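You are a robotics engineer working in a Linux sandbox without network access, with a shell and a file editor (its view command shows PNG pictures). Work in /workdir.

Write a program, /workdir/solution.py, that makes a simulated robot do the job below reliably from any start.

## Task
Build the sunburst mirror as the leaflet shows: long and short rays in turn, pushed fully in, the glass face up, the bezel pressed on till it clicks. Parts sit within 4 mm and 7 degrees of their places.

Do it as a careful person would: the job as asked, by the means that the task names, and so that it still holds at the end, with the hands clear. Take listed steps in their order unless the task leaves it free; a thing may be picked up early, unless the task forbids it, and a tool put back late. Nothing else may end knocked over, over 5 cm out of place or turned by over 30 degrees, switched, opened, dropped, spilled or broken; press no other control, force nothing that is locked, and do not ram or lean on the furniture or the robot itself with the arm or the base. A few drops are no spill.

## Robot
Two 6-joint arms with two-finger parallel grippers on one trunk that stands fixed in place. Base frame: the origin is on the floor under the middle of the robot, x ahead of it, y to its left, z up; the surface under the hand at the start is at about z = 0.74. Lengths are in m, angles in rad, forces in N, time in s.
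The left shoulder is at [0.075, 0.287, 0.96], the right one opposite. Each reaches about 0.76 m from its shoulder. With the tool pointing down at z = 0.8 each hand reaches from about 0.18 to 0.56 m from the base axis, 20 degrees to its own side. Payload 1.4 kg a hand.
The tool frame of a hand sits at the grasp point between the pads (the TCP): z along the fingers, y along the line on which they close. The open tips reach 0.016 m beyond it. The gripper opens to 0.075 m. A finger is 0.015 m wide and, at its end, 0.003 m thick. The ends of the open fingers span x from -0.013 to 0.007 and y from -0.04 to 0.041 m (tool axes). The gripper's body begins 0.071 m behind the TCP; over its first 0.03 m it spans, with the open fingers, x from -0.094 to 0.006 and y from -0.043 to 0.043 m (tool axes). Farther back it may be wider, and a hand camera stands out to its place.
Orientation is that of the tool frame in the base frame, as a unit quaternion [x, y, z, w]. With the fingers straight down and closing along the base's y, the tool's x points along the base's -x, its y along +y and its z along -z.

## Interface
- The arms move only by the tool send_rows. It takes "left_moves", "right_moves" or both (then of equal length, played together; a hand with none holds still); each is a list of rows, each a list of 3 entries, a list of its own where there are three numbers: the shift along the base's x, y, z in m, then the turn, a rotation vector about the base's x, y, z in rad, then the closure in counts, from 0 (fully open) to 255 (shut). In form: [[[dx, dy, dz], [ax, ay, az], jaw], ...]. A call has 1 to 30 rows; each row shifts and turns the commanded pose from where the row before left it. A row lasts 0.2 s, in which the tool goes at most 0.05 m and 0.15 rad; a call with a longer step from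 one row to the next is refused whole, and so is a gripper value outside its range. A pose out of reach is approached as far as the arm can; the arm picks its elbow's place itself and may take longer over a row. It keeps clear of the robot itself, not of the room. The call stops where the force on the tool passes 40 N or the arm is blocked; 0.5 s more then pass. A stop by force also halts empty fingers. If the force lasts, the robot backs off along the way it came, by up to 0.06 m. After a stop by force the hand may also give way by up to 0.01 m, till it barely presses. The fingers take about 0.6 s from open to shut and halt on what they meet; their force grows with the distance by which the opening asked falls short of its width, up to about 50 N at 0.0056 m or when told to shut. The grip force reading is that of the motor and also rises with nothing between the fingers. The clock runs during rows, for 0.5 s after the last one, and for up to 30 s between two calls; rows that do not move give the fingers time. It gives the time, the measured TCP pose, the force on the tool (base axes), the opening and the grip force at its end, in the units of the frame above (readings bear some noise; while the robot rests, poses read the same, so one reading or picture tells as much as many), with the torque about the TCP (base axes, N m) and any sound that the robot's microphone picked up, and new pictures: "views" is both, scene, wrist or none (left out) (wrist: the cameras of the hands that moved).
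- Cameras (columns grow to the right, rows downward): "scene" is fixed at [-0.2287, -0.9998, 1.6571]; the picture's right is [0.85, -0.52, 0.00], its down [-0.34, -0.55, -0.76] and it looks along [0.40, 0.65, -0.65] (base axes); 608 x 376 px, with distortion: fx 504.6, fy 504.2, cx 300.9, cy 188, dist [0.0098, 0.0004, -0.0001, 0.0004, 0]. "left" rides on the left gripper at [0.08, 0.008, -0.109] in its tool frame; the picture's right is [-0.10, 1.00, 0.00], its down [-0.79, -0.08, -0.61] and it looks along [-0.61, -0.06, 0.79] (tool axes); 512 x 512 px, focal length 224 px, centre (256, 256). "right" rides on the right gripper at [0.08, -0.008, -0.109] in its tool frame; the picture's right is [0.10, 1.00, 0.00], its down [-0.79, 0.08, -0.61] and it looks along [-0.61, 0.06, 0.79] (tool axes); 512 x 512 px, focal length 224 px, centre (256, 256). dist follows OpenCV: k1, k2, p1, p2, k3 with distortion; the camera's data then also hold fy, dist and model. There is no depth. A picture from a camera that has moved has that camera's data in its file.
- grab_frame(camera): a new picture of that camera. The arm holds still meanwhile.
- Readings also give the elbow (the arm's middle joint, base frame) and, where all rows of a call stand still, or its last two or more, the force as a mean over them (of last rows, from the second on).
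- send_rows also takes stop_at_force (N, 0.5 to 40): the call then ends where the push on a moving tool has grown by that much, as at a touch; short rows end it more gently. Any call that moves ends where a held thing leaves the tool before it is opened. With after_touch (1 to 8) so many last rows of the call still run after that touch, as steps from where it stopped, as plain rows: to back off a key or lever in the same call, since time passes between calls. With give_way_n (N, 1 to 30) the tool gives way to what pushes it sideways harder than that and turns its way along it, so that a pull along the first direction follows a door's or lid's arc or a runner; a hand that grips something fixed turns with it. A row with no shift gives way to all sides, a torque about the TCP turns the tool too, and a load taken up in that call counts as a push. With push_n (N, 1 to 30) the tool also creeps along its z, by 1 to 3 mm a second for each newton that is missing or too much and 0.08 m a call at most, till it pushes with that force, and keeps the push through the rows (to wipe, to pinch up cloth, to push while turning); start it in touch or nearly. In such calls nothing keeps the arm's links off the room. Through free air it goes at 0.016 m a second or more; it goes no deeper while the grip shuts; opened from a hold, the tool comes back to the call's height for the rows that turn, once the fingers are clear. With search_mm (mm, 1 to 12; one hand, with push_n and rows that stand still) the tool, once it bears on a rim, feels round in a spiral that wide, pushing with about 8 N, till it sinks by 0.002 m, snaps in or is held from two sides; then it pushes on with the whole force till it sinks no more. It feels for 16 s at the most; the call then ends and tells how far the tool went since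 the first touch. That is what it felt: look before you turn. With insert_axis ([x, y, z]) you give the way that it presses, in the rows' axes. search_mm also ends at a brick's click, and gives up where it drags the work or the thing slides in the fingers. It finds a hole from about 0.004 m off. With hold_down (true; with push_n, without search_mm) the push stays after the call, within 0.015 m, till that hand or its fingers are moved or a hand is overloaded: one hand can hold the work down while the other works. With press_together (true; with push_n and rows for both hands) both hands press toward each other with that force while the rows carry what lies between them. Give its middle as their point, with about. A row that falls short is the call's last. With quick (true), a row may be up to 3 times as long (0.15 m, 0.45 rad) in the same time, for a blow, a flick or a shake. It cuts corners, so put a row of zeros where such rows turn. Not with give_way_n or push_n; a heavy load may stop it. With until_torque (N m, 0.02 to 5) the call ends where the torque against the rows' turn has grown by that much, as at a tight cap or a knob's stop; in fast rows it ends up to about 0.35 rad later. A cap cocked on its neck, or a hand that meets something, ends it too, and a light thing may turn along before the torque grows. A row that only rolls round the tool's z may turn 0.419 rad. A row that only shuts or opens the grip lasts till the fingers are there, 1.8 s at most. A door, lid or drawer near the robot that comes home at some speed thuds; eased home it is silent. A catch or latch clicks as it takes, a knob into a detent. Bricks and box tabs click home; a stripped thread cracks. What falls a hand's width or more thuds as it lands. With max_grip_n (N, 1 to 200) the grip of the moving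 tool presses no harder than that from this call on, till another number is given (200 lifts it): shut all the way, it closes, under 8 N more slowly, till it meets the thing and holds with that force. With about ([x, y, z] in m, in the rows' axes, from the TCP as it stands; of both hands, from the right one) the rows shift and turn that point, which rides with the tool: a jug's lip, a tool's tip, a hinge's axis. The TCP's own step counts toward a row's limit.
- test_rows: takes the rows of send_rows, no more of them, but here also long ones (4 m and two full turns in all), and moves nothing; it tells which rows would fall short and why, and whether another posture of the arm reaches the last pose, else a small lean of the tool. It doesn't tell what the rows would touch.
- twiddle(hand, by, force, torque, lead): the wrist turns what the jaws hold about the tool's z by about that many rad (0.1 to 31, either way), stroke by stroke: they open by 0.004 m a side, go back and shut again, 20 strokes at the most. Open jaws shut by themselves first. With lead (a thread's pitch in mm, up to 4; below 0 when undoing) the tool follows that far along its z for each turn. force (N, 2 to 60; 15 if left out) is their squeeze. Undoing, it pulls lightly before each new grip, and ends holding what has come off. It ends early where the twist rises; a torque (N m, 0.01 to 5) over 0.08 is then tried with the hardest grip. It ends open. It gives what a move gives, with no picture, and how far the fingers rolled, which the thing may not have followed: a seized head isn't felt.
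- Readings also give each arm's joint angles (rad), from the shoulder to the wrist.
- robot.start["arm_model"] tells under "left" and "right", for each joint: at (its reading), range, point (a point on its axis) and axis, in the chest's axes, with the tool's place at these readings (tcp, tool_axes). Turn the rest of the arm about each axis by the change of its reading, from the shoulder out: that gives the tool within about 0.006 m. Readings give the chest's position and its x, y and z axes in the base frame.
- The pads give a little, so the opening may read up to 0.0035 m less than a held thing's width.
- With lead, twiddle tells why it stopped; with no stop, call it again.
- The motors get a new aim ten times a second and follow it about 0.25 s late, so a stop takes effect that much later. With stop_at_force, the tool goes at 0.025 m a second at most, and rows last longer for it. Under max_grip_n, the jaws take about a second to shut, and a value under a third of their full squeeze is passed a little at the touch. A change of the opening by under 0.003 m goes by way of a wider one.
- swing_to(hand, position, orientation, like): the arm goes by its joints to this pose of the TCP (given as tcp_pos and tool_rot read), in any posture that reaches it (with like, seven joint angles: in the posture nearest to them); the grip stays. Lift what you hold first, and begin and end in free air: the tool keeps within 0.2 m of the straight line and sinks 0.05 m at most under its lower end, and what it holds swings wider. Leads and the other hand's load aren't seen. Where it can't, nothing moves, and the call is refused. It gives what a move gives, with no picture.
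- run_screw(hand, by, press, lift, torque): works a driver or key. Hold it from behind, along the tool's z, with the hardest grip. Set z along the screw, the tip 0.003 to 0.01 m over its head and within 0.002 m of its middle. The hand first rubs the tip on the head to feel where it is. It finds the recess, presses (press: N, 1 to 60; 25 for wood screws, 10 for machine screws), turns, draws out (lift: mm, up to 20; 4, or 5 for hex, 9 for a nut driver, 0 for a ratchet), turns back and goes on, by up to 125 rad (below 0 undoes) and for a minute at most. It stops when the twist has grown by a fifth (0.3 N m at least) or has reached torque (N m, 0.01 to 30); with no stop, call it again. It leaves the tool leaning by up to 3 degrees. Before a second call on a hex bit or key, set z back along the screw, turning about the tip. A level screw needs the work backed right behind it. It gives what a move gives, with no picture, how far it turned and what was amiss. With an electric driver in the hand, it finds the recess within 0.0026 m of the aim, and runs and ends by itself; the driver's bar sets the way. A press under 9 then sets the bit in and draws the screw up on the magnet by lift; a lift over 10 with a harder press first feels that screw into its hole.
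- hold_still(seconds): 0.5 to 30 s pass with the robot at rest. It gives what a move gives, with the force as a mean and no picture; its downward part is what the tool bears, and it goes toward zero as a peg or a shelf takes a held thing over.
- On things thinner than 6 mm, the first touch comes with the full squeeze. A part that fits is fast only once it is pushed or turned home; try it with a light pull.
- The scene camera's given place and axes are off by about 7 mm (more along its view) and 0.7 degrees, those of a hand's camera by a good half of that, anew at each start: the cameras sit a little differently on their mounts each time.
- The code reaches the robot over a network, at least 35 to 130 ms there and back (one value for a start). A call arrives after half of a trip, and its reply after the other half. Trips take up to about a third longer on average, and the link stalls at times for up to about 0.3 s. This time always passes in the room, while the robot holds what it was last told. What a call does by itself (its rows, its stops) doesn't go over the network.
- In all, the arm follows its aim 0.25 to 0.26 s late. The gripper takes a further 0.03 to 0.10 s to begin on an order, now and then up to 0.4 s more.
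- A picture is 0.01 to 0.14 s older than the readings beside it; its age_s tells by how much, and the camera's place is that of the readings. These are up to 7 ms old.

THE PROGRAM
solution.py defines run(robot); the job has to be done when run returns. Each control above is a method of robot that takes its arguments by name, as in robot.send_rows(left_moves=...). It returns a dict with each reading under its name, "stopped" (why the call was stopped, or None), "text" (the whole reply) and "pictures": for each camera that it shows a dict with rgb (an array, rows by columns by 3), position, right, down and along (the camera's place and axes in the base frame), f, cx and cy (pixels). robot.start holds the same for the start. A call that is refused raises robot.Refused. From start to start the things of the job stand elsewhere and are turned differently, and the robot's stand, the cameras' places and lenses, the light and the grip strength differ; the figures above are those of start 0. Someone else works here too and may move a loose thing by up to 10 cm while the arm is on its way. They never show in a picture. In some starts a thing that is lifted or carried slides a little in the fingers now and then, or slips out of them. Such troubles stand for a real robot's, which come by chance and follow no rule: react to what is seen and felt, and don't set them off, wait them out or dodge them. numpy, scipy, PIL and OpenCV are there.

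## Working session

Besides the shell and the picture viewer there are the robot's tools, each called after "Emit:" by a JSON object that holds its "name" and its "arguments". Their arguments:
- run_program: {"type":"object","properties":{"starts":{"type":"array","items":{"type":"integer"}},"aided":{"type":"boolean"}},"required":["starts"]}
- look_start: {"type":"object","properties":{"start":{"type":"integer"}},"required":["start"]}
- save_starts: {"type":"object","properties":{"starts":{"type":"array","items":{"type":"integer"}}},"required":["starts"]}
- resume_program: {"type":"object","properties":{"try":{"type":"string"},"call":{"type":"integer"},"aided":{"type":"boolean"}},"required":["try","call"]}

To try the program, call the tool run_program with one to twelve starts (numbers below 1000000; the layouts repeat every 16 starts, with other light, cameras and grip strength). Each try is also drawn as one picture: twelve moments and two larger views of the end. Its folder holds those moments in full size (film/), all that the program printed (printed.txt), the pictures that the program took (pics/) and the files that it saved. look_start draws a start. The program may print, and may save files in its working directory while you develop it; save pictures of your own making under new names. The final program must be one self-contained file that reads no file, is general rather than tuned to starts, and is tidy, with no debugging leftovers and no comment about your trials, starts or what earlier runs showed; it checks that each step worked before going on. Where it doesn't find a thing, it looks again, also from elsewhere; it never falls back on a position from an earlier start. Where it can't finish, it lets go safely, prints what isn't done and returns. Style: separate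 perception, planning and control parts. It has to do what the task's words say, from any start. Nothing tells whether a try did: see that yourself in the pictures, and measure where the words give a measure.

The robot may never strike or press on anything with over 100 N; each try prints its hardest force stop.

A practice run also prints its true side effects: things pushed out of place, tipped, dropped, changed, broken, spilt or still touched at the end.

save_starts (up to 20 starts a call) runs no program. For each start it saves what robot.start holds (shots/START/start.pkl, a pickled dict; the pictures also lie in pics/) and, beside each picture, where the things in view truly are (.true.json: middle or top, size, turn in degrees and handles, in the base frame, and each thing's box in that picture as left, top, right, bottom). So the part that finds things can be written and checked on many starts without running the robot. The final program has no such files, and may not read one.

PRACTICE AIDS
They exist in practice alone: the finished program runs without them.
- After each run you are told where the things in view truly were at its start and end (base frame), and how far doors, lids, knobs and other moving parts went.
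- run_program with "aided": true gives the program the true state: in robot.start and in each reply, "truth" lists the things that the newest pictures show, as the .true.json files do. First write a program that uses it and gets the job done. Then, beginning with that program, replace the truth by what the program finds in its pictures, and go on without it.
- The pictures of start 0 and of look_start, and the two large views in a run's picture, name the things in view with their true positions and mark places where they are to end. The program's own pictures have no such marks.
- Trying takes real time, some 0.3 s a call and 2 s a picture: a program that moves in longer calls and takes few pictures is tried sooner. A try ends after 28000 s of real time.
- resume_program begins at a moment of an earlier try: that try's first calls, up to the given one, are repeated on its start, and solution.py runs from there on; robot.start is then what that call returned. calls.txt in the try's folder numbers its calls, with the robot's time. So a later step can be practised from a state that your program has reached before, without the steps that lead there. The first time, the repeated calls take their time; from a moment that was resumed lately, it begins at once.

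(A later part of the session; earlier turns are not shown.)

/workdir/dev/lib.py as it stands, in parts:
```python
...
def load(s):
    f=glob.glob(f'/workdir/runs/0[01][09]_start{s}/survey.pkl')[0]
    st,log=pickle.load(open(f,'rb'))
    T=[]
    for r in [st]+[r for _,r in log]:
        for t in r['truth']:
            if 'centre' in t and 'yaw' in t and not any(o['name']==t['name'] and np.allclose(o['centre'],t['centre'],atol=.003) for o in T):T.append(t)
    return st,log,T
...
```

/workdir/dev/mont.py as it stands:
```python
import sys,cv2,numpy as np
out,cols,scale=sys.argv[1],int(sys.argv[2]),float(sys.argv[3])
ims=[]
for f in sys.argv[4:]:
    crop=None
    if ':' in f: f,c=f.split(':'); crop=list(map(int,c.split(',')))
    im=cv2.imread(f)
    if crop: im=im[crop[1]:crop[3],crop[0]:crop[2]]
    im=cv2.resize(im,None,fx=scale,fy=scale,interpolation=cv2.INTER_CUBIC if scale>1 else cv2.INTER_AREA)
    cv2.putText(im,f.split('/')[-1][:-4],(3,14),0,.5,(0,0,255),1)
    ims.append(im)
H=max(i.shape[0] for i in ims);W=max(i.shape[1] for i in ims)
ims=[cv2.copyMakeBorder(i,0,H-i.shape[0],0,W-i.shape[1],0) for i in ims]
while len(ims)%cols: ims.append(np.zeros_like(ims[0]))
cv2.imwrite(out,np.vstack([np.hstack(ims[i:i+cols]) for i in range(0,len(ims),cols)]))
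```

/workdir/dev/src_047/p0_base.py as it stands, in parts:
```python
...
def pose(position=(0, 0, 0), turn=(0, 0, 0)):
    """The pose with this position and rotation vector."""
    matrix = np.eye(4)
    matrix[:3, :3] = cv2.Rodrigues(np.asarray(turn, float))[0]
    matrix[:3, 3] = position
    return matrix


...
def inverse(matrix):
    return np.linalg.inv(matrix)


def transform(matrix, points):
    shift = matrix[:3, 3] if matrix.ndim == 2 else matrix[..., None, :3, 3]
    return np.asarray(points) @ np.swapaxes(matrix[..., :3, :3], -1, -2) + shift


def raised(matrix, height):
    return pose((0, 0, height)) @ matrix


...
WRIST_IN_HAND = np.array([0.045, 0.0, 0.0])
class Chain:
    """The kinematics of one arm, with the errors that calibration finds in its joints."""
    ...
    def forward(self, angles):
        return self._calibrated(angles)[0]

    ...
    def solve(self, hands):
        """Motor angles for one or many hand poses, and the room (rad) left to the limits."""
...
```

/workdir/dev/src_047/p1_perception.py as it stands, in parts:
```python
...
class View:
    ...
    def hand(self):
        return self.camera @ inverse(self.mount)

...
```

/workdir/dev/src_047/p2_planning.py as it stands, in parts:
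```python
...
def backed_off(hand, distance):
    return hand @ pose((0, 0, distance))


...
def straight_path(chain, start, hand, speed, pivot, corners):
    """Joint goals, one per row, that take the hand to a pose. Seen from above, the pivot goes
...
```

View /workdir/dev/m.jpg

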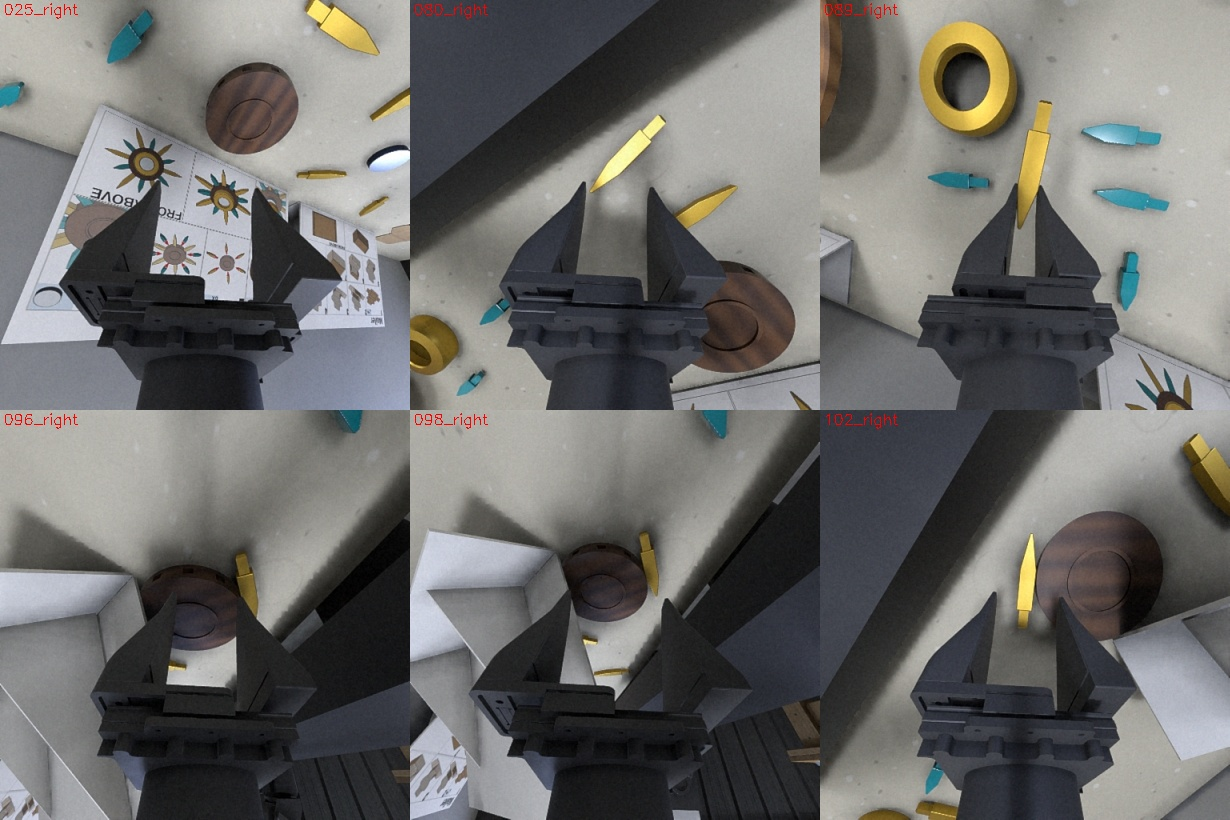

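```bash
cd /workdir; P=runs/047_start137/film; python3 dev/mont.py dev/m.jpg 2 1.0 $P/06_136s.png $P/07_181s.png $P/08_231s.png runs/047_start137/pics/000_scene.png; python3 - <<'E'
import json,glob
for f in glob.glob('/workdir/shots/9/pics/*.true.json')+glob.glob('/workdir/shots/9/*.true.json'):
    d=json.load(open(f))
    d=d if isinstance(d,list) else d.get('things',d)
    for t in d:
        if 'leaflet' in t['name']: print(f[-20:],t)
E
```

```text
/000_scene.true.json {'name': 'leaflet', 'centre': [0.559, -0.005, 0.887], 'size': [0.42, 0.121, 0.295], 'yaw': -92.0, 'tilt': 0, 'foot_top_z': [0.74, 1.035], 'box': [177, 38, 320, 182]}
/000_right.true.json {'name': 'leaflet', 'centre': [0.559, -0.005, 0.887], 'size': [0.42, 0.121, 0.295], 'yaw': -92.0, 'tilt': 0, 'foot_top_z': [0.74, 1.035], 'box': [261, 244, 512, 425]}
s/000_left.true.json {'name': 'leaflet', 'centre': [0.559, -0.005, 0.887], 'size': [0.42, 0.121, 0.295], 'yaw': -92.0, 'tilt': 0, 'foot_top_z': [0.74, 1.035], 'box': [40, 283, 411, 512]}
```

View /workdir/dev/m.jpg

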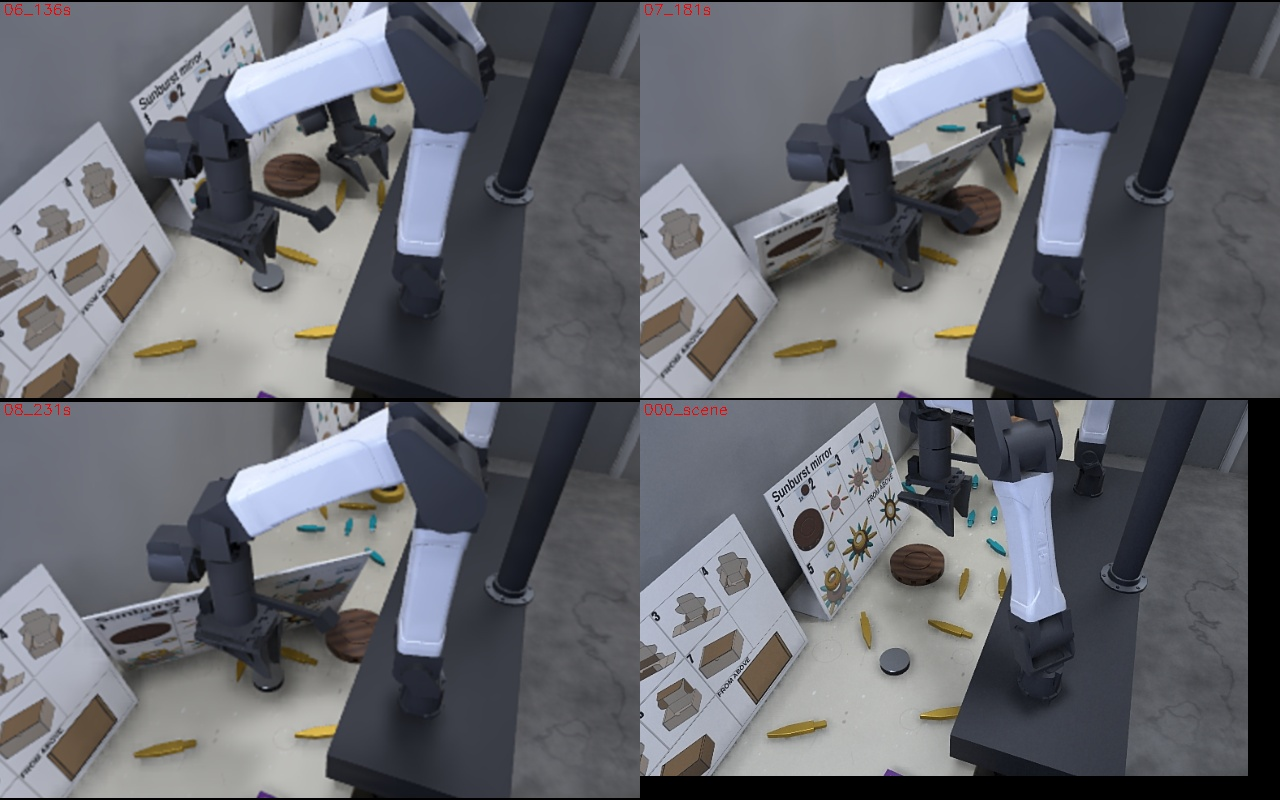

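```bash
cd /workdir; cat > dev/wr.py <<'E'
import sys,pickle,json,glob;sys.path.insert(0,'/workdir')
exec(''.join(open(f).read() for f in sorted(glob.glob('/workdir/src/p*.py'))))
np.set_printoptions(precision=3,suppress=True)
for s in sorted(glob.glob('/workdir/shots/*/start.pkl'),key=lambda s:int(s.split('/')[-2]))[:16]:
    st=pickle.load(open(s,'rb'));p=st['pictures']['scene']
    print(s.split('/')[-2],np.array(p['position']),p['f'])
c=Chain(st,'left');print(transform(inverse(c.hand),c.points),c.axes@c.hand[:3,:3],c.zero)
E
python3 dev/wr.py
```

```text
0 [-0.229 -1.     1.657] 504.6
1 [-0.37  1.06  1.59] 504.6
2 [0.168 0.895 1.416] 407.7
3 [-0.335 -1.225  1.789] 504.6
4 [ 0.166 -0.713  1.432] 404.2
5 [ 0.182 -0.182  1.799] 456.5
6 [0.108 0.318 1.823] 388.0
7 [ 0.018 -1.026  1.075] 504.6
8 [0.035 1.118 1.639] 504.6
9 [-0.111  0.373  2.172] 504.6
10 [-0.344  1.278  1.905] 504.6
11 [-0.018  0.154  1.831] 481.6
12 [0.207 0.947 1.426] 418.5
13 [0.159 0.196 1.881] 455.5
14 [-0.358  0.932  2.235] 504.6
15 [0.207 0.884 1.408] 412.7
[[-0.246  0.169 -0.024]
 [-0.229  0.158  0.017]
 [-0.175  0.122  0.273]
 [ 0.044 -0.001  0.256]
 [ 0.079 -0.019  0.182]
 [ 0.045 -0.     0.147]] [[ 0.006  0.016 -1.   ]
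 [ 0.492  0.871  0.017]
 [ 0.492  0.871  0.017]
 [ 0.492  0.871  0.017]
 [ 0.871 -0.492 -0.   ]
 [ 0.    -0.     1.   ]] [0.529 0.245 1.629 1.265 1.554 0.514]
```

```bash
cd /workdir; cat > dev/wr.py <<'E'
import sys,pickle,json,glob;sys.path.insert(0,'/workdir')
exec(''.join(open(f).read() for f in sorted(glob.glob('/workdir/src/p*.py'))))
ims=[]
for s in (7,2,12,5,13,11):
    st=pickle.load(open('/workdir/shots/%d/start.pkl'%s,'rb'));p=st['pictures']['scene']
    side='left' if p['position'][1]>0 else 'right';c=Chain(st,side)
    R=np.array([p['right'],p['down'],p['along']]).T
    def pr(x):
        l=(x-np.array(p['position']))@R;return l[...,:2]/l[...,2:]*p['f']+(p['cx'],p['cy'])
    o=transform(c.hand,WRIST_IN_HAND);f=c.axes[4]*np.sign(c.axes[4][0]);z=c.hand[:3,2];y=np.cross(z,f)
    m=pr(o+.2*z+.02*f).astype(int);k=3.3;h=65
    im=cv2.warpAffine(p['rgb'][...,::-1].copy(),np.float32([[k,0,-(m[0]-h)*k],[0,k,-(m[1]-h)*k]]),(int(2*h*k),)*2,flags=cv2.INTER_CUBIC)
    im=(255*(im/255)**.6).astype(np.uint8)
    for a in (0,.05,.1):
        for b in ((.1,.15,.2,.25,.3) if s in(7,2,12) else (.185,)):
            for w in ((0,) if s in(7,2,12) else (-.03,.03)):
                cv2.circle(im,tuple(((pr(o+a*f+b*z+w*y)-m+h)*k).astype(int)),2,(0,0,255),-1)
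    ims.append(im)
cv2.imwrite('dev/m.jpg',np.vstack([np.hstack(ims[:3]),np.hstack(ims[3:])]))
E
python3 dev/wr.py
```

```text
(no output)
```

View /workdir/dev/m.jpg

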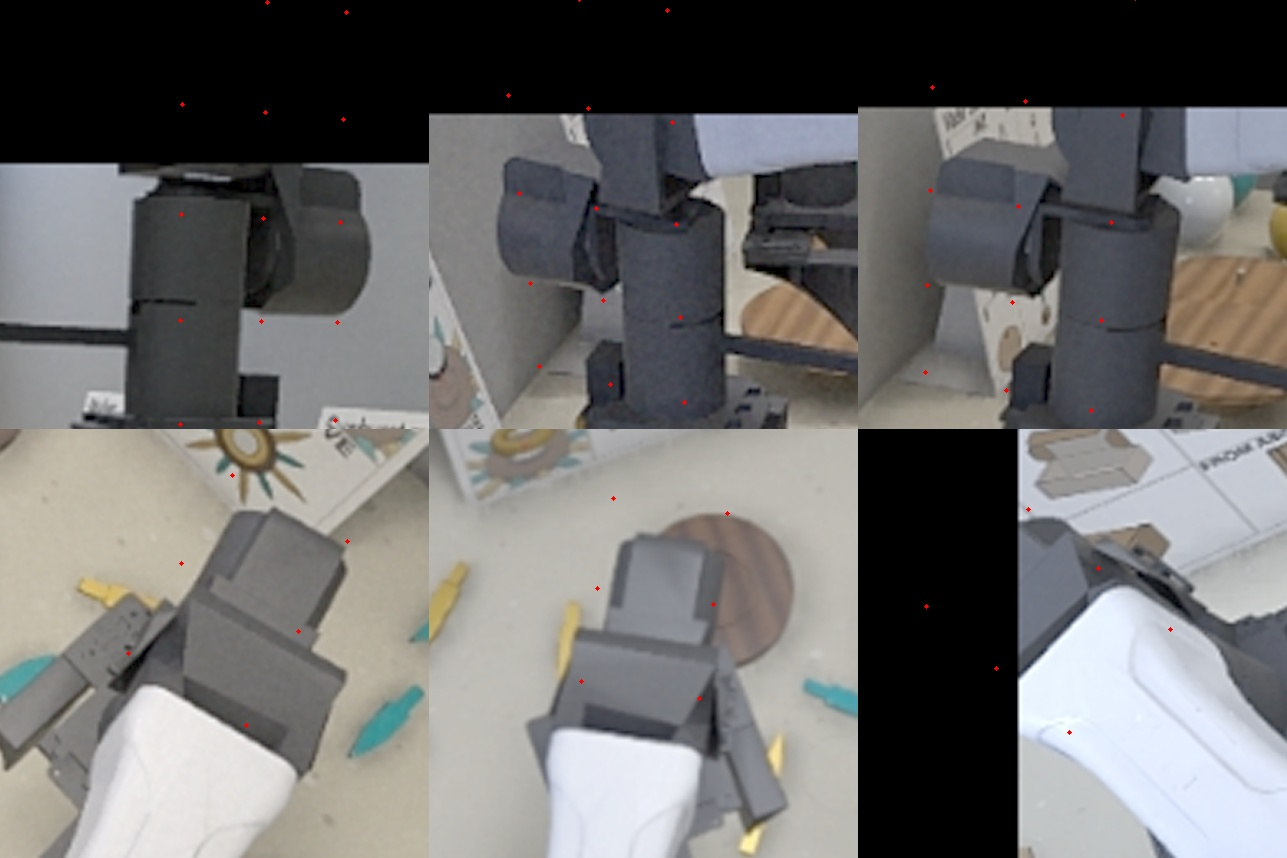

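```bash
cd /workdir; cat > dev/wr2.py <<'E'
import sys,pickle,json,glob;sys.path.insert(0,'/workdir')
exec(''.join(open(f).read() for f in sorted(glob.glob('/workdir/src/p*.py'))))
np.set_printoptions(precision=3,suppress=True,linewidth=200)
st=pickle.load(open('/workdir/shots/9/start.pkl','rb'));c=Chain(st,'right')
def cam(p):
    m=np.eye(4);m[:3,:3]=Rotation.from_matrix(np.array([p['right'],p['down'],p['along']]).T).as_matrix();m[:3,3]=p['position'];return m
mount=inverse(c.hand)@cam(st['pictures']['right'])
H=[cam(json.load(open('/workdir/runs/047_start137/pics/%03d_right.json'%n)))@inverse(mount) for n in (80,89,96)]
def hous(q):
    h=c.forward(q);return transform(h@pose(WRIST_IN_HAND,(0,0,-c.sign*q[5])),[(.105,.03,.15),(.105,.03,.22)])
low=raised(H[1],-.049);up=backed_off(low,.055)
for a,b in ((H[0],H[1]),(H[1],low),(low,up),(up,H[2])):
    q=c.solve(a)[0];print('leg',a[:3,3],b[:3,3])
    for x in [q,*straight_path(c,q,b,.16,WRIST_IN_HAND,np.zeros((1,3)))][::2]: print(x,c.forward(x)[:3,3],hous(x).ravel())
E
python3 dev/wr2.py
```

```text
leg [ 0.214 -0.046  0.792] [ 0.35  -0.345  0.806]
[0.675 0.652 1.874 0.967 1.225 1.264] [ 0.214 -0.046  0.792] [ 0.377  0.003  0.88   0.409 -0.001  0.942]
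[0.551 0.616 1.9   0.997 1.338 1.004] [ 0.235 -0.1    0.795] [ 0.405 -0.046  0.882  0.434 -0.046  0.945]
[0.424 0.611 1.884 1.038 1.453 0.741] [ 0.258 -0.154  0.797] [ 0.434 -0.095  0.882  0.461 -0.091  0.946]
[0.301 0.638 1.826 1.086 1.566 0.482] [ 0.282 -0.209  0.8  ] [ 0.464 -0.143  0.88   0.49  -0.136  0.944]
[0.185 0.697 1.726 1.143 1.677 0.229] [ 0.308 -0.263  0.802] [ 0.494 -0.192  0.875  0.521 -0.18   0.938]
[ 0.078  0.789  1.578  1.217  1.784 -0.016] [ 0.335 -0.318  0.804] [ 0.525 -0.241  0.867  0.554 -0.224  0.928]
leg [ 0.35  -0.345  0.806] [ 0.35  -0.345  0.757]
[ 0.029  0.849  1.482  1.265  1.835 -0.134] [ 0.35  -0.345  0.806] [ 0.541 -0.265  0.861  0.57  -0.246  0.922]
[ 0.029  0.957  1.501  1.138  1.835 -0.134] [ 0.35  -0.345  0.757] [ 0.541 -0.265  0.812  0.57  -0.246  0.873]
leg [ 0.35  -0.345  0.757] [ 0.372 -0.33   0.804]
[ 0.029  0.957  1.501  1.138  1.835 -0.134] [ 0.35  -0.345  0.757] [ 0.541 -0.265  0.812  0.57  -0.246  0.873]
[ 0.063  0.94   1.314  1.35   1.82  -0.102] [ 0.372 -0.33   0.804] [ 0.563 -0.247  0.86   0.592 -0.228  0.921]
leg [ 0.372 -0.33   0.804] [ 0.276 -0.027  0.794]
[ 0.063  0.94   1.314  1.35   1.82  -0.102] [ 0.372 -0.33   0.804] [ 0.563 -0.247  0.86   0.592 -0.228  0.921]
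[ 0.235  0.743  1.618  1.139  1.744 -0.24 ] [ 0.346 -0.275  0.802] [ 0.515 -0.167  0.882  0.535 -0.149  0.946]
[ 0.42   0.609  1.798  0.991  1.665 -0.365] [ 0.325 -0.218  0.8  ] [ 0.463 -0.09   0.903  0.477 -0.077  0.97 ]
[ 0.607  0.528  1.887  0.878  1.588 -0.488] [ 0.306 -0.159  0.798] [ 0.412 -0.02   0.923  0.42  -0.013  0.993]
[ 0.778  0.499  1.903  0.785  1.514 -0.625] [ 0.29  -0.096  0.796] [0.363 0.043 0.942 0.368 0.042 1.012]
[ 0.924  0.522  1.854  0.709  1.439 -0.79 ] [ 0.276 -0.027  0.794] [0.32  0.1   0.958 0.324 0.091 1.027]
```

```bash
cd /workdir; cat dev/wrap.py dev/rl.py dev/pl0.py dev/mc.py; ls runs | awk -F_ '{a[$1]=a[$1]" "substr($2,6)} END{for(k in a) print k,a[k]}' | sort | tail -22
```

```text
# ---------------------------------------------------------------- development logging
import pickle as _pk, io as _io, traceback as _tb, time as _time, zlib as _z, base64 as _b64
_KIND={'mirror hub':'hub','long gold ray':'long','short teal ray':'short','round mirror':'mirror','gold bezel':'bezel'}
class _D: real=[0,0]; n=0; t=0; truth=[]; depth=0; lines=[]; snaps=[]; B=None; last=None; hub=None; big={}; widths={}
def _log(*a): _D.lines.append('%4d %5.0f '%(_D.n,_D.t)+' '*_D.depth+' '.join(str(x) for x in a))
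def _mm(v,d=1): return '['+' '.join('%.*f'%(d,x*1000) for x in np.ravel(v))+']'
class _Proxy:
    def __init__(s,r): s.r=r; s.start=r.start; s.Refused=r.Refused
    def __getattr__(s,k):
        def call(**kw):
            if _D.n>_LIMIT: raise RuntimeError('call limit')
            t0=_time.time(); r=getattr(s.r,k)(**kw); _D.real[bool(r.get('pictures'))]+=_time.time()-t0; _D.n+=1; _D.t=r.get('time_s',_D.t)
            if r.get('pictures'): _D.truth=r.get('truth') or []
            if r.get('heard'): _log('HEARD',r['heard'])
            if r.get('stopped'): _log('STOPPED',r['stopped'])
            return r
        return call
class _P(_pk.Pickler):
    deep=False
    def persistent_id(s,o):
        if isinstance(o,type) and globals().get(o.__name__) is o and o.__module__==Part.__module__: return 'C'+o.__name__
        if isinstance(o,_Proxy): return 'robot'
        if isinstance(o,View) or (isinstance(o,dict) and 'scene' in o and 'left' in o): return 'none'
        if not s.deep and isinstance(o,(FreeSpace,Grain)): _D.big[type(o).__name__]=o; return 'B'+type(o).__name__
def _dumps(o,deep=False):
    b=_io.BytesIO();p=_P(b,4);p.deep=deep;p.dump(o);return b.getvalue()
def _loads(b,robot=None,big=None):
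    u=_pk.Unpickler(_io.BytesIO(b))
    class U(_pk.Unpickler):
        def persistent_load(s,k): return robot if k=='robot' else None if k=='none' else globals()[k[1:]] if k[0]=='C' else big[k[1:]]
    return U(_io.BytesIO(b)).load()
def _show(a):
    if isinstance(a,Part): return '%s@%s/%.0f'%(a.kind,_mm(a.xy,0),np.degrees(a.yaw))
    if isinstance(a,Move): return '%s c%.1f %s ->%s/%.0f'%(a.side,a.cost,_show(a.grasp),_mm(a.target[:2,3],0),np.degrees(yaw_of(a.target))) if a.side else 'none'
    if isinstance(a,np.ndarray) and a.shape==(4,4): return _mm(a[:3,3],0)+str(np.degrees(Rotation.from_matrix(a[:3,:3]).as_euler('ZXY')).round().astype(int))
    if isinstance(a,dict): return _mm(list(a.values()))
    if isinstance(a,float): return '%.3f'%a
    return getattr(a,'__name__',str(a))
def _trace(cls,*names):
    for name in names:
        def make(f,name):
            def g(self,*a,**k):
                if cls is Builder: _D.snaps.append((name,_D.n,_dumps(_D.B),None,None))
                _log(name,*map(_show,a)); _D.depth+=1
                try:
                    r=f(self,*a,**k)
                    if r is not None and name not in('search','carry_over'): _log('=',_show(r))
                    return r
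                except Failure as e:
                    if e is not _D.last: _log('FAILURE',e,'w=%.1f'%(_D.B.hands.arm.width*1000)); _D.last=e
                    raise
                finally: _D.depth-=1
            g.__name__=name
            return g
        if hasattr(cls,name): setattr(cls,name,make(getattr(cls,name),name))
def _true(p,gate=.04):
    c=[t for t in _D.truth if _KIND.get(t['name'])==p.kind and 'centre' in t and length(t['centre'][:2]-p.xy)<gate]
    return min(c,key=lambda t:length(t['centre'][:2]-p.xy)) if c else None
def _install():
    _trace(Builder,*[n for n in vars(Builder) if callable(getattr(Builder,n)) and n not in('__init__','persist','undone','build','park_one','clear_work_area','feeding_side')])
    _trace(Hands,*[n for n in vars(Hands) if callable(getattr(Hands,n)) and n[0]!='_' and n not in('use','rise','travel','look','find','release','grip','line_up','heard_click')])
    look,trim,picture=Hands.look,Arm.trim,Arm.picture
    def picture2(self):
        p=picture(self); keep=self.reply; self.reply={k:v for k,v in keep.items() if k not in('pictures','text','truth')}
        for a in _D.B.hands.arms.values(): a.reply={k:v for k,v in a.reply.items() if k not in('pictures','text','truth')}
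        _D.snaps.append(('look',_D.n,_dumps(_D.B),_D.truth,getattr(_D,'args',None))); return p
    def look2(self,*a,**k):
        _D.args=(a,k); ih=self.arm.in_hand; t=_time.process_time(); hub=self.scene.hub; before=hub.pose if hub else None
        seen=look(self,*a,**k); arm=self.arm; hub=self.scene.hub; o=arm.offset
        s='look %s z%.1f off(%.1f %.1f %.1f) w%.1f n%d'%(arm.side[0],(arm.hand[2,3]-TABLE_Z)*1e3,o[2]*1e3,*np.degrees(o[3:5]),arm.width*1e3,len([p for p in seen if p in self.scene.loose]))
        if self.scene.missing() or len(self.scene.parts())!=15: s+=' PARTS%d'%len(self.scene.parts())
        th=_true(hub,.2) if hub else None
        if hub in seen and before is not None:
            s+=' hubmove%s/%.1f'%(_mm(hub.xy-before[:2,3]),np.degrees(wrap(hub.yaw-yaw_of(before))))
            if th: s+=' err%s/%.1f'%(_mm(hub.xy-th['centre'][:2],0),np.degrees(wrap(hub.yaw-np.radians(th['yaw']),np.pi)))
        if arm.held:
            p=arm.held; tp=_true(p)
            s+=' sup%.2f slid%s'%(p.support,_mm((inverse(ih)@arm.in_hand)[:3,3]))
            if hub in seen and length(p.xy-hub.xy)<.16:
                if p.kind in BLADE:
                    n=int(round(wrap(np.arctan2(*(p.xy-hub.xy)[::-1])-hub.yaw)/SOCKET_STEP))%12
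                    rel=inverse(self.scene.socket(n))@p.pose; s+=' end%s%s'%(_mm(transform(rel,(-TENON,0,0))),_mm(np.degrees(Rotation.from_matrix(rel[:3,:3]).as_rotvec())/1e3))
                    if tp and th: s+=' gap%.1f/T%.1f'%(rel[0,3]*1e3,(length(np.subtract(tp['centre'],th['centre'])[:2])-HUB_RADIUS-(BLADE[p.kind]-TENON)/2)*1e3)
                else:
                    s+=' rel%s'%_mm(p.xy-hub.xy)
                    if tp and th: s+='/T%s'%_mm(np.subtract(tp['centre'],th['centre'])[:2],0)
            if tp: s+=' heldz%.1f/T%.0f tilt%.0f'%((p.centre[2]-TABLE_Z)*1e3,(tp['centre'][2]-TABLE_Z-(0 if p.kind in BLADE else tp['size'][2]/2))*1e3,tp['tilt'])
        _log(s); return seen
    def trim2(self,held,goal,tol):
        n=_D.n; r=trim(self,held,goal,tol); m=np.kron(np.eye(2),goal[:3,:3].T)@twist_between(self.hand@held,goal)
        _log('trim x%d'%(_D.n-n),_mm(m[:3]),_mm(np.degrees(m[3:])/1e3)); return r
    Hands.look,Arm.trim,Arm.picture=look2,trim2,picture2
    init=Builder.__init__
    def init2(self,robot):
        _D.B=self
        if _RESUME:
            n,b,big=_pk.loads(_z.decompress(_b64.b85decode(_RESUME))); _D.n=n
            self.__dict__.update(_loads(b,robot,_loads(big)).__dict__)
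            Builder.survey=Builder.study_hub=lambda s:None
        else: init(self,robot)
    Builder.__init__=init2
_run=run
def run(robot):
    _install()
    try: _run(_Proxy(robot))
    except Exception as e: print('limit' if 'call limit' in str(e) else _tb.format_exc()[-900:])
    finally:
        open('log.txt','w').write('\n'.join(_D.lines)+'\n'); _pk.dump((_D.snaps,_dumps(_D.big,True)),open('snaps.pkl','wb'))
        print('real',np.round(_D.real),'calls',_D.n,'failures',sum('FAILURE' in l for l in _D.lines))
_LIMIT=1500
_RESUME=None
"""python3 rl.py run cols scale x0,y0,x1,y1 calls...  (suffix m: masks, r: raw)"""
exec(open('/workdir/dev/lib.py').read()); exec(open('/workdir/dev/wrap.py').read())
import json,functools
@functools.lru_cache(None)
def rundata(run):
    d=sorted(glob.glob('/workdir/runs/%s*'%run))[0] if not glob.glob('/workdir/runs/'+run) else '/workdir/runs/'+run
    snaps,big=pickle.load(open(d+'/snaps.pkl','rb'));L=[s for s in snaps if s[0]=='look']
    F=sorted([f for f in glob.glob(d+'/pics/*.png') if '/000_' not in f and 'scene' not in f],key=lambda f:int(f.split('/')[-1].split('_')[0]))
    F=F[-len(L):]
    return {s[1]:(s,f) for s,f in zip(L,F)},big
def snap(run,call):
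    L,big=rundata(run);s,f=L[call];B=_loads(s[2],None,_loads(big));j=json.load(open(f[:-3]+'json'))
    p=dict(rgb=cv2.imread(f)[...,::-1].copy(),f=j['f'],cx=j['cx'],cy=j['cy']);B.hands.arm.picture=lambda:p
    return B,s[3],s[4],p
def redo(run,call):
    B,T,args,p=snap(run,call)
    try: seen=B.hands.look(*args[0],**args[1])
    except Failure as e: print(call,e);seen=[]
    return B,T,seen,p
__all__=[k for k in globals() if not k.startswith('__')]
if __name__=='__main__':
    run,cols,sc=sys.argv[1],int(sys.argv[2]),float(sys.argv[3]);c=(np.array(list(map(int,sys.argv[4].split(','))))*sc).astype(int);ims=[]
    for a in sys.argv[5:]:
        if ':' in a: run,a=a.split(':')
        n=int(a.rstrip('mr'))
        if a[-1]=='r': im=cv2.resize(snap(run,n)[3]['rgb'][...,::-1],None,fx=sc,fy=sc,interpolation=cv2.INTER_CUBIC)
        else:
            B,T,seen,p=redo(run,n);v=B.hands.view
            im=cv2.resize(masks(v,512),None,fx=sc,fy=sc,interpolation=0) if a[-1]=='m' else draw(v,B.scene.parts(),sc,512,False)
        im=im[c[1]:c[3],c[0]:c[2]].copy();cv2.putText(im,a,(3,14),0,.5,(0,0,255),1);ims.append(im)
    sheet(ims,cols)
from fs0 import *
def setup(s):
    st,log,T=load(s)
    sc=Scene();sc.space=space(s)
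    for p in true_parts(T): sc.note(p,False)
    ch={h:Chain(st,h) for h in SIDES}
    for h in ch: ch[h].errors=A[s][2][h]
    pl=Planner(sc,ch,st['chest position']);pl.choose_spot()
    return st,sc,pl
def desc(pl,p,m):
    e=np.degrees(Rotation.from_matrix(m.grasp[:3,:3]).as_euler('ZXY')).round()
    return '%s%s%.1f'%(m.side[0].upper(),p.kind[0],m.cost)+('(r%d,p%d)'%tuple(e[1:]) if abs(e[1:]).max()>13 else '')
if __name__!="__main__": sys.argv=["",]; range16=[]
else: range16=range(16)
ims=[]
for s in (map(int,sys.argv[1:]) if sys.argv[1:] else range16):
    st,sc,pl=setup(s);t=time.time();out=[]
    im=pic(s,sc.space)
    try:
        while pl.in_the_way():
            p=pl.in_the_way()[0];pk=pl.parking(p);m=pl.move(p,dict.fromkeys(SIDES,pk));out.append(desc(pl,p,m));p.pose=m.target
            for d in p.footprint():cv2.circle(im,px(d),int(d[3]*280),(255,0,0))
            if len(out)>20:break
        out.append('|');side='right'
        for kind in ['long']*6+['short']*6:
            ray=min([p for p in sc.loose if p.kind==kind],key=lambda r:length(r.xy-pl.spot-(0,.2*SIDES[side])))
            m=pl.feeding_move(ray,side)
            if m.cost>1.5 and m.cost>=1+pl.parking_move(ray).cost: m=pl.parking_move(ray);out.append("PARK"+desc(pl,ray,m));ray.pose=m.target
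            side=pl.feeding_move(ray,side).side
            n,turn=pl.next_socket(kind,side)
            while abs(turn)>.15 or length(sc.hub.xy-pl.spot)>.014:
                tg=level_pose(pl.spot,0,sc.hub.yaw+np.clip(turn,-1.7,1.7));m=pl.move(sc.hub,{h:([tg],[h!=side]) for h in SIDES})
                if not sc.fitted: out.append(desc(pl,sc.hub,m))
                sc.place_hub(tg);n,turn=pl.next_socket(kind,side)
            m=pl.move(ray,{side:([lane(sc.socket(n))],[0])});out.append(desc(pl,ray,m));ray.pose=sc.socket(n);sc.attach(ray,n)
        for kind in ('mirror','bezel'):
            p=[p for p in sc.loose if p.kind==kind][0]
            seats=[level_pose(sc.hub.xy,HUB_TOP,p.yaw+t_) for t_ in np.arange(-3,3,.5)]
            m=pl.move(p,dict.fromkeys(SIDES,(seats,np.zeros(len(seats)))));out.append(desc(pl,p,m)+str(pl.way_out(p)));p.pose=m.target;sc.attach(p,kind)
    except Failure as e: out.append('FAIL '+str(e))
    cv2.circle(im,px(pl.spot),int(.15*280),(255,0,255));ims.append(im)
    print(s,pl.spot,'front %.3f'%sc.space.front,'%.0fs'%(time.time()-t),' '.join(out))
if ims: sheet(ims,4)
import sys;LAY=list(map(int,sys.argv[1:]))
from pl0 import *
for s in LAY:
    rng=np.random.default_rng(s);st,sc,pl=setup(s);n=0;bad=[]
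    for p in sc.parts():
        p0=p.pose
        for k in range(6):
            for t in range(30):
                p.pose=pose((*rng.uniform(.04,.1)*heading(rng.uniform(0,7)),0))@p0;d=p.footprint()
                if (distance_to(pl._obstacles([p]),d[:,:2])-d[:,3]).min()>.01 and (sc.space.clearance(d[:,:2])-d[:,3]).min()>0 and p.xy[0]>.14: break
            else: continue
            n+=1
            if p.kind=='hub': m=pl.move(p,{h:([level_pose(pl.spot,0,p.yaw)],[0]) for h in SIDES})
            else: m=pl.move(p,{h:([Part.lying(p.kind,np.array([.36,.2*g]),p.yaw+a).pose for a in (0,1,-1)],[0,0,0]) for h,g in SIDES.items()}) if 0 else pl.parking_move(p)
            if m.cost>12: bad.append('%s(%d,%d)/%d:%.0f'%(p.kind,*p.xy*1e3,np.degrees(p.yaw),m.cost))
        p.pose=p0
    print(s,n,sum('inf' in b for b in bad),*bad,flush=True)
026  2
027  2
028  2
029  2
030  2
031  2
032  2
033  0 2
034  32 35 37 41 44 47
035  48 49 52 53 54 55 56 57 58 59 61 62
036  64 66 67 68 70 73 74 75 76 77 78 79
037  9
038  80 84 85 86 88 89 90 91 92 93 94 95
039  100 103 104 107 110 111 96 97 98 99
040  112 113 114 115 116 117 118 119 120 121 122 123
041  117 121 124
042  113 118 121
043  121 89
044  121
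045  121
046  105 121 73 89
047  125 126 127 128 129 130 131 132 133 134 137 140
```

```bash
cd /workdir/dev; cat fs0.py | head -30; cat > cl.py <<'E'
import pickle,glob,json,numpy as np
K=('mirror hub','long gold ray','short teal ray','round mirror','gold bezel')
C={k:{} for k in range(16)}
def add(l,T):
    for t in T or []:
        if t['name'] not in K and 'centre' in t:
            if not any(n==t['name'] and np.hypot(x-t['centre'][0],y-t['centre'][1])<.1 for n,x,y in C[l]): C[l][(t['name'],*t['centre'][:2])]=t
            else:
                o=[v for (n,x,y),v in C[l].items() if n==t['name'] and np.hypot(x-t['centre'][0],y-t['centre'][1])<.1][0]
                if np.abs(np.subtract(o['centre'],t['centre'])).max()>.0015 and 'vase' not in t['name']: return t['name'],o['centre'],t['centre']
for f in glob.glob('/workdir/shots/*/pics/*.true.json'):
    d=json.load(open(f));add(int(f.split('/')[3])%16,d if isinstance(d,list) else d['things'])
for d in sorted(glob.glob('/workdir/runs/03[4-9]*')):
    try: snaps,big=pickle.load(open(d+'/snaps.pkl','rb'))
    except Exception: continue
    for s in snaps:
        r=add(int(d.split('start')[1])%16,s[3])
        if r: print(d[14:],s[1],r);break
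pickle.dump({l:list(C[l].values()) for l in C},open('clutter.pkl','wb'))
for l in C: print(l,*['%s(%d,%d|%dx%dx%d)'%(t['name'].split()[-1][:6],*np.array(t['centre'][:2])*1e3,*np.array(t.get('size',(0,0,0)))*1e3) for t in C[l].values() if t.get('size',(0,0,0))[2]>.04])
E
python3 cl.py
```

```text
from lib import *
import os
if not os.path.exists('shots.pkl'):
  A={}
  for s in range(16):
    st,log,T=load(s);shots=[];keep=[];err={}
    for side in SIDES:
        R=[r for h,r in log if h==side];ch=Chain(st,side);P=[r['pictures'][side] for r in R]
        tint=table_tint(P);mount=find_mount(P,inverse(ch.hand)@campose(st['pictures'][side]),tint);err[side]=ch
        for r in R+[st]:
            q=np.array(r[side+'_joint angles'])[Chain.JOINTS];v=View(r['pictures'][side],ch.forward(q),mount,tint,.075)
            v.fit(find_parts(v,.4),SLIDING,levelling(.02,.06),(8,6,4,2));F=find_parts(v);v.fit(F,SLIDING,levelling(.01,.03));shots.append((ch,q,v,F));keep.append((r['pictures'][side],mount,tint))
    calibrate(shots);A[s]=([(k,v.hand,[(p.kind,p.pose) for p in F]) for k,(_,_,v,F) in zip(keep,shots)],T,{h:c.errors for h,c in err.items()})
  pickle.dump(A,open('shots.pkl','wb'))
A=pickle.load(open('shots.pkl','rb'))
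def space(s):
    F=FreeSpace()
    for (p,m,t),h,P in A[s][0]:F.add(View(p,h,m,t,.075),[Part(*x) for x in P])
    return F
px=lambda p:(int((.85-p[1])/.005*1.4),int((.9-p[0])/.005*1.4))
def pic(s,F):
    im=np.dstack([(F.distances[0]>0)*120+(F.distances[1]>0)*120]*3).astype(np.uint8);im[F.cells[...,0]<F.front,0]=0;im=cv2.resize(im[::-1,::-1].copy(),None,fx=1.4,fy=1.4)
    for t in A[s][1]:
        if t['name'] in KIND:continue
        if 'oak' in t['name']:cv2.circle(im,px(t['centre']),int(t['size'][0]*140),(0,0,255))
        else:cv2.polylines(im,[np.array([px(transform(level_pose(t['centre'],0,np.radians(t['yaw'])),(a*t['size'][0]/2,b*t['size'][1]/2,0))) for a,b in((1,1),(1,-1),(-1,-1),(-1,1))])],True,(0,0,255))
    for p in true_parts(A[s][1]):
        for d in p.footprint():cv2.circle(im,px(d),int(d[3]*280),(0,160,0))
    return im
if __name__=='__main__':sheet([pic(s,space(s)) for s in range(16)],4)
034_start35 440 ('leaflet', [0.623, 0.039, 0.887], [0.626, 0.044, 0.887])
034_start41 255 ('leaflet', [0.559, -0.005, 0.887], [0.568, -0.008, 0.887])
035_start57 157 ('leaflet', [0.559, -0.005, 0.887], [0.578, -0.01, 0.887])
035_start62 529 ('leaflet', [0.629, -0.02, 0.887], [0.633, -0.02, 0.887])
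036_start67 455 ('leaflet', [0.623, 0.039, 0.887], [0.624, 0.042, 0.887])
036_start73 67 ('leaflet', [0.559, -0.005, 0.887], [0.563, -0.004, 0.887])
036_start75 526 ('oak table top', [0.35, -0.65, 0.796], [0.366, -0.653, 0.796])
038_start89 95 ('leaflet', [0.559, -0.005, 0.887], [0.577, -0.005, 0.887])
038_start94 480 ('leaflet', [0.629, -0.02, 0.887], [0.631, -0.021, 0.887])
039_start107 704 ('leaflet', [0.629, 0.48, 0.887], [0.643, 0.484, 0.893])
039_start97 726 ('leaflet', [0.629, 0.58, 0.887], [0.652, 0.61, 0.891])
039_start99 480 ('oak table top', [0.35, -0.6, 0.796], [0.349, -0.603, 0.796])
0 leafle(678,-47|420x121x295) leafle(679,480|420x121x295)
1 leafle(632,99|420x121x295) leafle(629,580|420x121x295)
2 leafle(679,80|420x121x295) leafle(679,580|420x121x295) leafle(674,-670|420x121x295)
3 leafle(623,39|420x121x295) leafle(629,530|420x121x295)
4 leafle(676,22|420x121x295) leafle(679,530|420x121x295)
5 leafle(684,26|420x121x295) leafle(679,530|420x121x295)
6 leafle(629,80|420x121x295) leafle(629,580|420x121x295)
7 leafle(633,-72|420x121x295) leafle(629,430|420x121x295)
8 leafle(674,-670|420x121x295) leafle(662,110|420x121x295) leafle(679,580|420x121x295)
9 leafle(559,-5|420x121x295) leafle(579,480|420x121x295)
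10 leafle(715,19|420x121x295) leafle(729,580|420x121x295)
11 leafle(615,-77|420x121x295) leafle(629,480|420x121x295)
12 leafle(730,147|420x121x295) leafle(724,-620|420x121x295) leafle(729,630|420x121x295)
13 leafle(720,-12|420x121x295) leafle(729,480|420x121x295) leafle(724,-770|420x121x295)
14 leafle(629,-20|420x121x295) leafle(629,480|420x121x295)
15 leafle(733,99|420x121x295) leafle(729,580|420x121x295) leafle(724,-670|420x121x295)
```

```bash
cd /workdir; W=120 dev/l 039 107:685:705 97:705:727 99:465:481 | grep -v trim; W=120 dev/l 036 75:505:527 | grep -v trim; W=120 dev/l 038 94:465:481 89:70:96| grep -v trim; cd dev; python3 fs0.py
```

```text
== 107
685 look l z59.7 off(-1.2 0.0 -0.0) w50.0 n0 PARTS16 hubmove[4.5 -2.2]/0.2 err[10 -2]/0.4
688 push_in 4
690 let_go
691 inspect_rays
694 look l z90.7 off(-0.1 0.0 -0.1) w74.5 n0 PARTS16 hubmove[-4.6 1.1]/-0.1 err[6 -1]/0.3
697 look l z82.9 off(-1.3 0.0 -0.0) w74.5 n0 PARTS16 hubmove[3.1 2.7]/0.3 err[9 2]/0.6
697 rest
701 look r z85.8 off(-4.0 -0.1 -0.1) w75.0 n0 PARTS16 hubmove[-2.3 -3.6]/0.0 err[7 -2]/0.6
701 = [0.2 -1.0 1.0 1.9 0.8 0.6 -0.3 -1.1 -0.2 -0.9 0.7 0.2]
701 fit_mirror
701 stack mirror [0.006]
701 take mirror@[614 291]/0 left c10.7 [0 0 6][ 30 0 -35] ->[357 1]/-86
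701 rest
704 look l z67.2 off(0.0 0.0 0.0) w74.5 n0 PARTS16
704 FAILURE the mirror is not where it was w=74.5
704 let_go
== 97
705 look r z88.5 off(-0.6 0.1 -0.1) w75.0 n1 PARTS16 hubmove[-3.7 3.9]/0.3 err[-7 -3]/-0.1
705 = [0.6 0.2 0.4 0.2 0.1 2.5 1.1 1.0 -0.6 -0.6 0.1 0.3]
705 reseat_ray 5
705 take short@[278 8]/178 right c0.8 [25 0 -4][180 0 12] ->[295 7]/177
707 look r z64.4 off(1.7 -0.0 -0.2) w49.9 n0 PARTS16 hubmove[5.4 -4.3]/-1.0 err[-2 -7]/-1.0
710 push_in 5
712 let_go
713 inspect_rays
715 look r z88.0 off(-1.6 -0.1 -0.1) w75.0 n0 PARTS16 hubmove[-2.3 -0.6]/2.2 err[-5 -6]/0.2
717 look r z92.4 off(0.2 0.8 -0.5) w75.0 n1 PARTS16 hubmove[-0.5 5.2]/0.1 err[-5 -1]/0.3
717 rest
720 look l z80.8 off(-2.8 0.1 -0.1) w75.0 n0 PARTS16 hubmove[0.9 -0.9]/-0.3 err[-5 -2]/-0.0
722 look l z79.5 off(-2.1 -0.0 0.0) w75.0 n0 PARTS16 hubmove[-3.1 -2.1]/-0.2 err[-8 -4]/-0.2
724 look l z100.7 off(-2.2 0.0 -0.0) w75.0 n0 PARTS16 hubmove[1.7 0.1]/0.1 err[-6 -4]/-0.1
724 = [0.8 0.1 0.3 0.7 0.9 2.3 0.1 0.4 -0.6 -0.4 0.1 0.7]
724 fit_mirror
724 stack mirror [0.006]
724 take mirror@[603 395]/0 left c11.8 [0 0 6][ 45 0 -35] ->[361 1]/-86
726 look l z70.1 off(0.0 -0.0 -0.0) w75.0 n0 PARTS16
726 FAILURE the mirror is not where it was w=75.0
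726 let_go
== 99
465 look r z50.9 off(-0.2 -0.1 -0.6) w49.9 n3 hubmove[1.6 -1.3]/0.4 err[-8 -3]/0.2
465 FAILURE the short ray is not where it was w=49.9
465 let_go
467 look r z106.9 off(0.8 -0.4 -0.1) w75.0 n3 hubmove[-2.8 0.1]/-0.3 err[-11 -3]/-0.1
467 fit_ray short
467 park short@[418 -232]/21
467 take short@[418 -232]/21 right c7.1 [25 0 -4][0 0 0] ->[357 -314]/-24
469 look r z78.5 off(0.3 -0.1 -0.7) w49.9 n4 hubmove[2.5 1.5]/0.1 err[-8 -2]/0.0
472 FAILURE the short ray is not in the fingers as it should be w=13.0
472 let_go
472 lay_aside (0.85, -0.85, 0)
474 set_down [337 -294 754][-26 49 0]
480 look r z86.8 off(-1.4 0.2 0.1) w74.7 n4
480 take short@[336 -295]/-25 right c0.1 [18 0 -4][0 0 0] ->[408 -86]/-62
== 75
506 look r z99.7 off(-0.3 0.0 -0.0) w75.1 n1
506 fit_ray short
506 take short@[239 -474]/156 right c10.7 [18 0 -1][180 -30 12] ->[406 -89]/-62
508 look r z52.1 off(-0.4 0.0 -0.0) w50.0 n1
511 FAILURE the short ray is not in the fingers as it should be w=0.0
511 let_go
515 look r z100.3 off(-0.9 0.1 -0.0) w75.1 n1
515 fit_ray short
515 take short@[216 -512]/138 right c28.5 [25 0 -1][180 -30 12] ->[406 -89]/-62
517 look r z55.4 off(-0.5 0.0 -0.0) w50.0 n1
522 FAILURE the short ray is not in the fingers as it should be w=0.0
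522 let_go
526 look r z97.3 off(-0.6 0.0 -0.0) w75.1 n1
526 fit_ray short
526 take short@[200 -530]/144 right c43.2 [25 0 -2][180 -20 24] ->[406 -89]/-62
== 94
465 look r z7.5 off(-4.4 -0.8 -0.1) w16.0 n0 hubmove[-0.3 0.3]/0.1 err[-9 -2]/-0.0 sup0.72 slid[0.0 0.0 0.0] end[-9.1 -0
465 = True
465 push_home short@[406 -79]/-61 5
465 push_in 5 0
467 look r z7.2 off(-4.7 -0.8 -0.1) w16.0 n0 hubmove[-1.6 1.0]/-0.1 err[-9 0]/0.8 sup0.72 slid[0.0 0.0 0.0] end[-20.3 0.
467 = True
468 fit_ray short
468 slide_hub 1.050 right
468 take hub@[362 2]/148 right c0.0 [0 0 17][-135 0 0] ->[360 0]/-152
471 look r z74.2 off(-2.8 -0.1 0.1) w74.8 n0 hubmove[-1.3 0.1]/-0.7 err[-11 0]/0.2
478 look r z54.4 off(-4.0 -0.2 -0.0) w75.0 n0 hubmove[0.9 0.0]/0.5 err[-10 -1]/-0.1
478 take short@[573 -313]/60 right c0.7 [18 0 -3][ 0 0 -24] ->[408 -83]/-62
480 look r z59.2 off(-0.0 0.0 -0.0) w50.0 n1
== 89
70 look r z53.3 off(0.6 0.0 -0.5) w49.7 n2 hubmove[1.2 1.0]/0.5 err[-3 7]/1.0
74 carry_over [355 -315 746][31 0 0]
77 look r z53.3 off(0.6 0.2 -0.1) w15.9 n3 sup0.99 slid[-4.4 -2.1 0.2] heldz54.5/T55 tilt1
77 set_down [355 -315 746][31 0 0]
80 park long@[272 8]/99
80 take long@[272 8]/99 right c1.5 [18 0 -4][0 0 0] ->[443 -323]/54
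83 look r z54.0 off(-1.6 -0.1 -0.2) w50.0 n1 hubmove[0.5 -1.7]/-0.6 err[-2 6]/0.4
86 carry_over [443 -323 746][54 0 0]
89 look r z54.2 off(2.0 0.1 -0.4) w15.9 n3 hubmove[-1.8 0.8]/-0.2 err[-4 6]/0.2 sup0.97 slid[0.3 0.2 0.0] heldz59.0/T59 
89 set_down [443 -323 746][54 0 0]
92 slide_hub -0.283 right
92 take hub@[393 -13]/14 right c0.2 [0 0 17][-15 0 0] ->[325 0]/-2
95 look r z71.5 off(-0.4 -0.1 -0.2) w75.1 n1 hubmove[0.2 -2.6]/0.5 err[-4 4]/0.8
```

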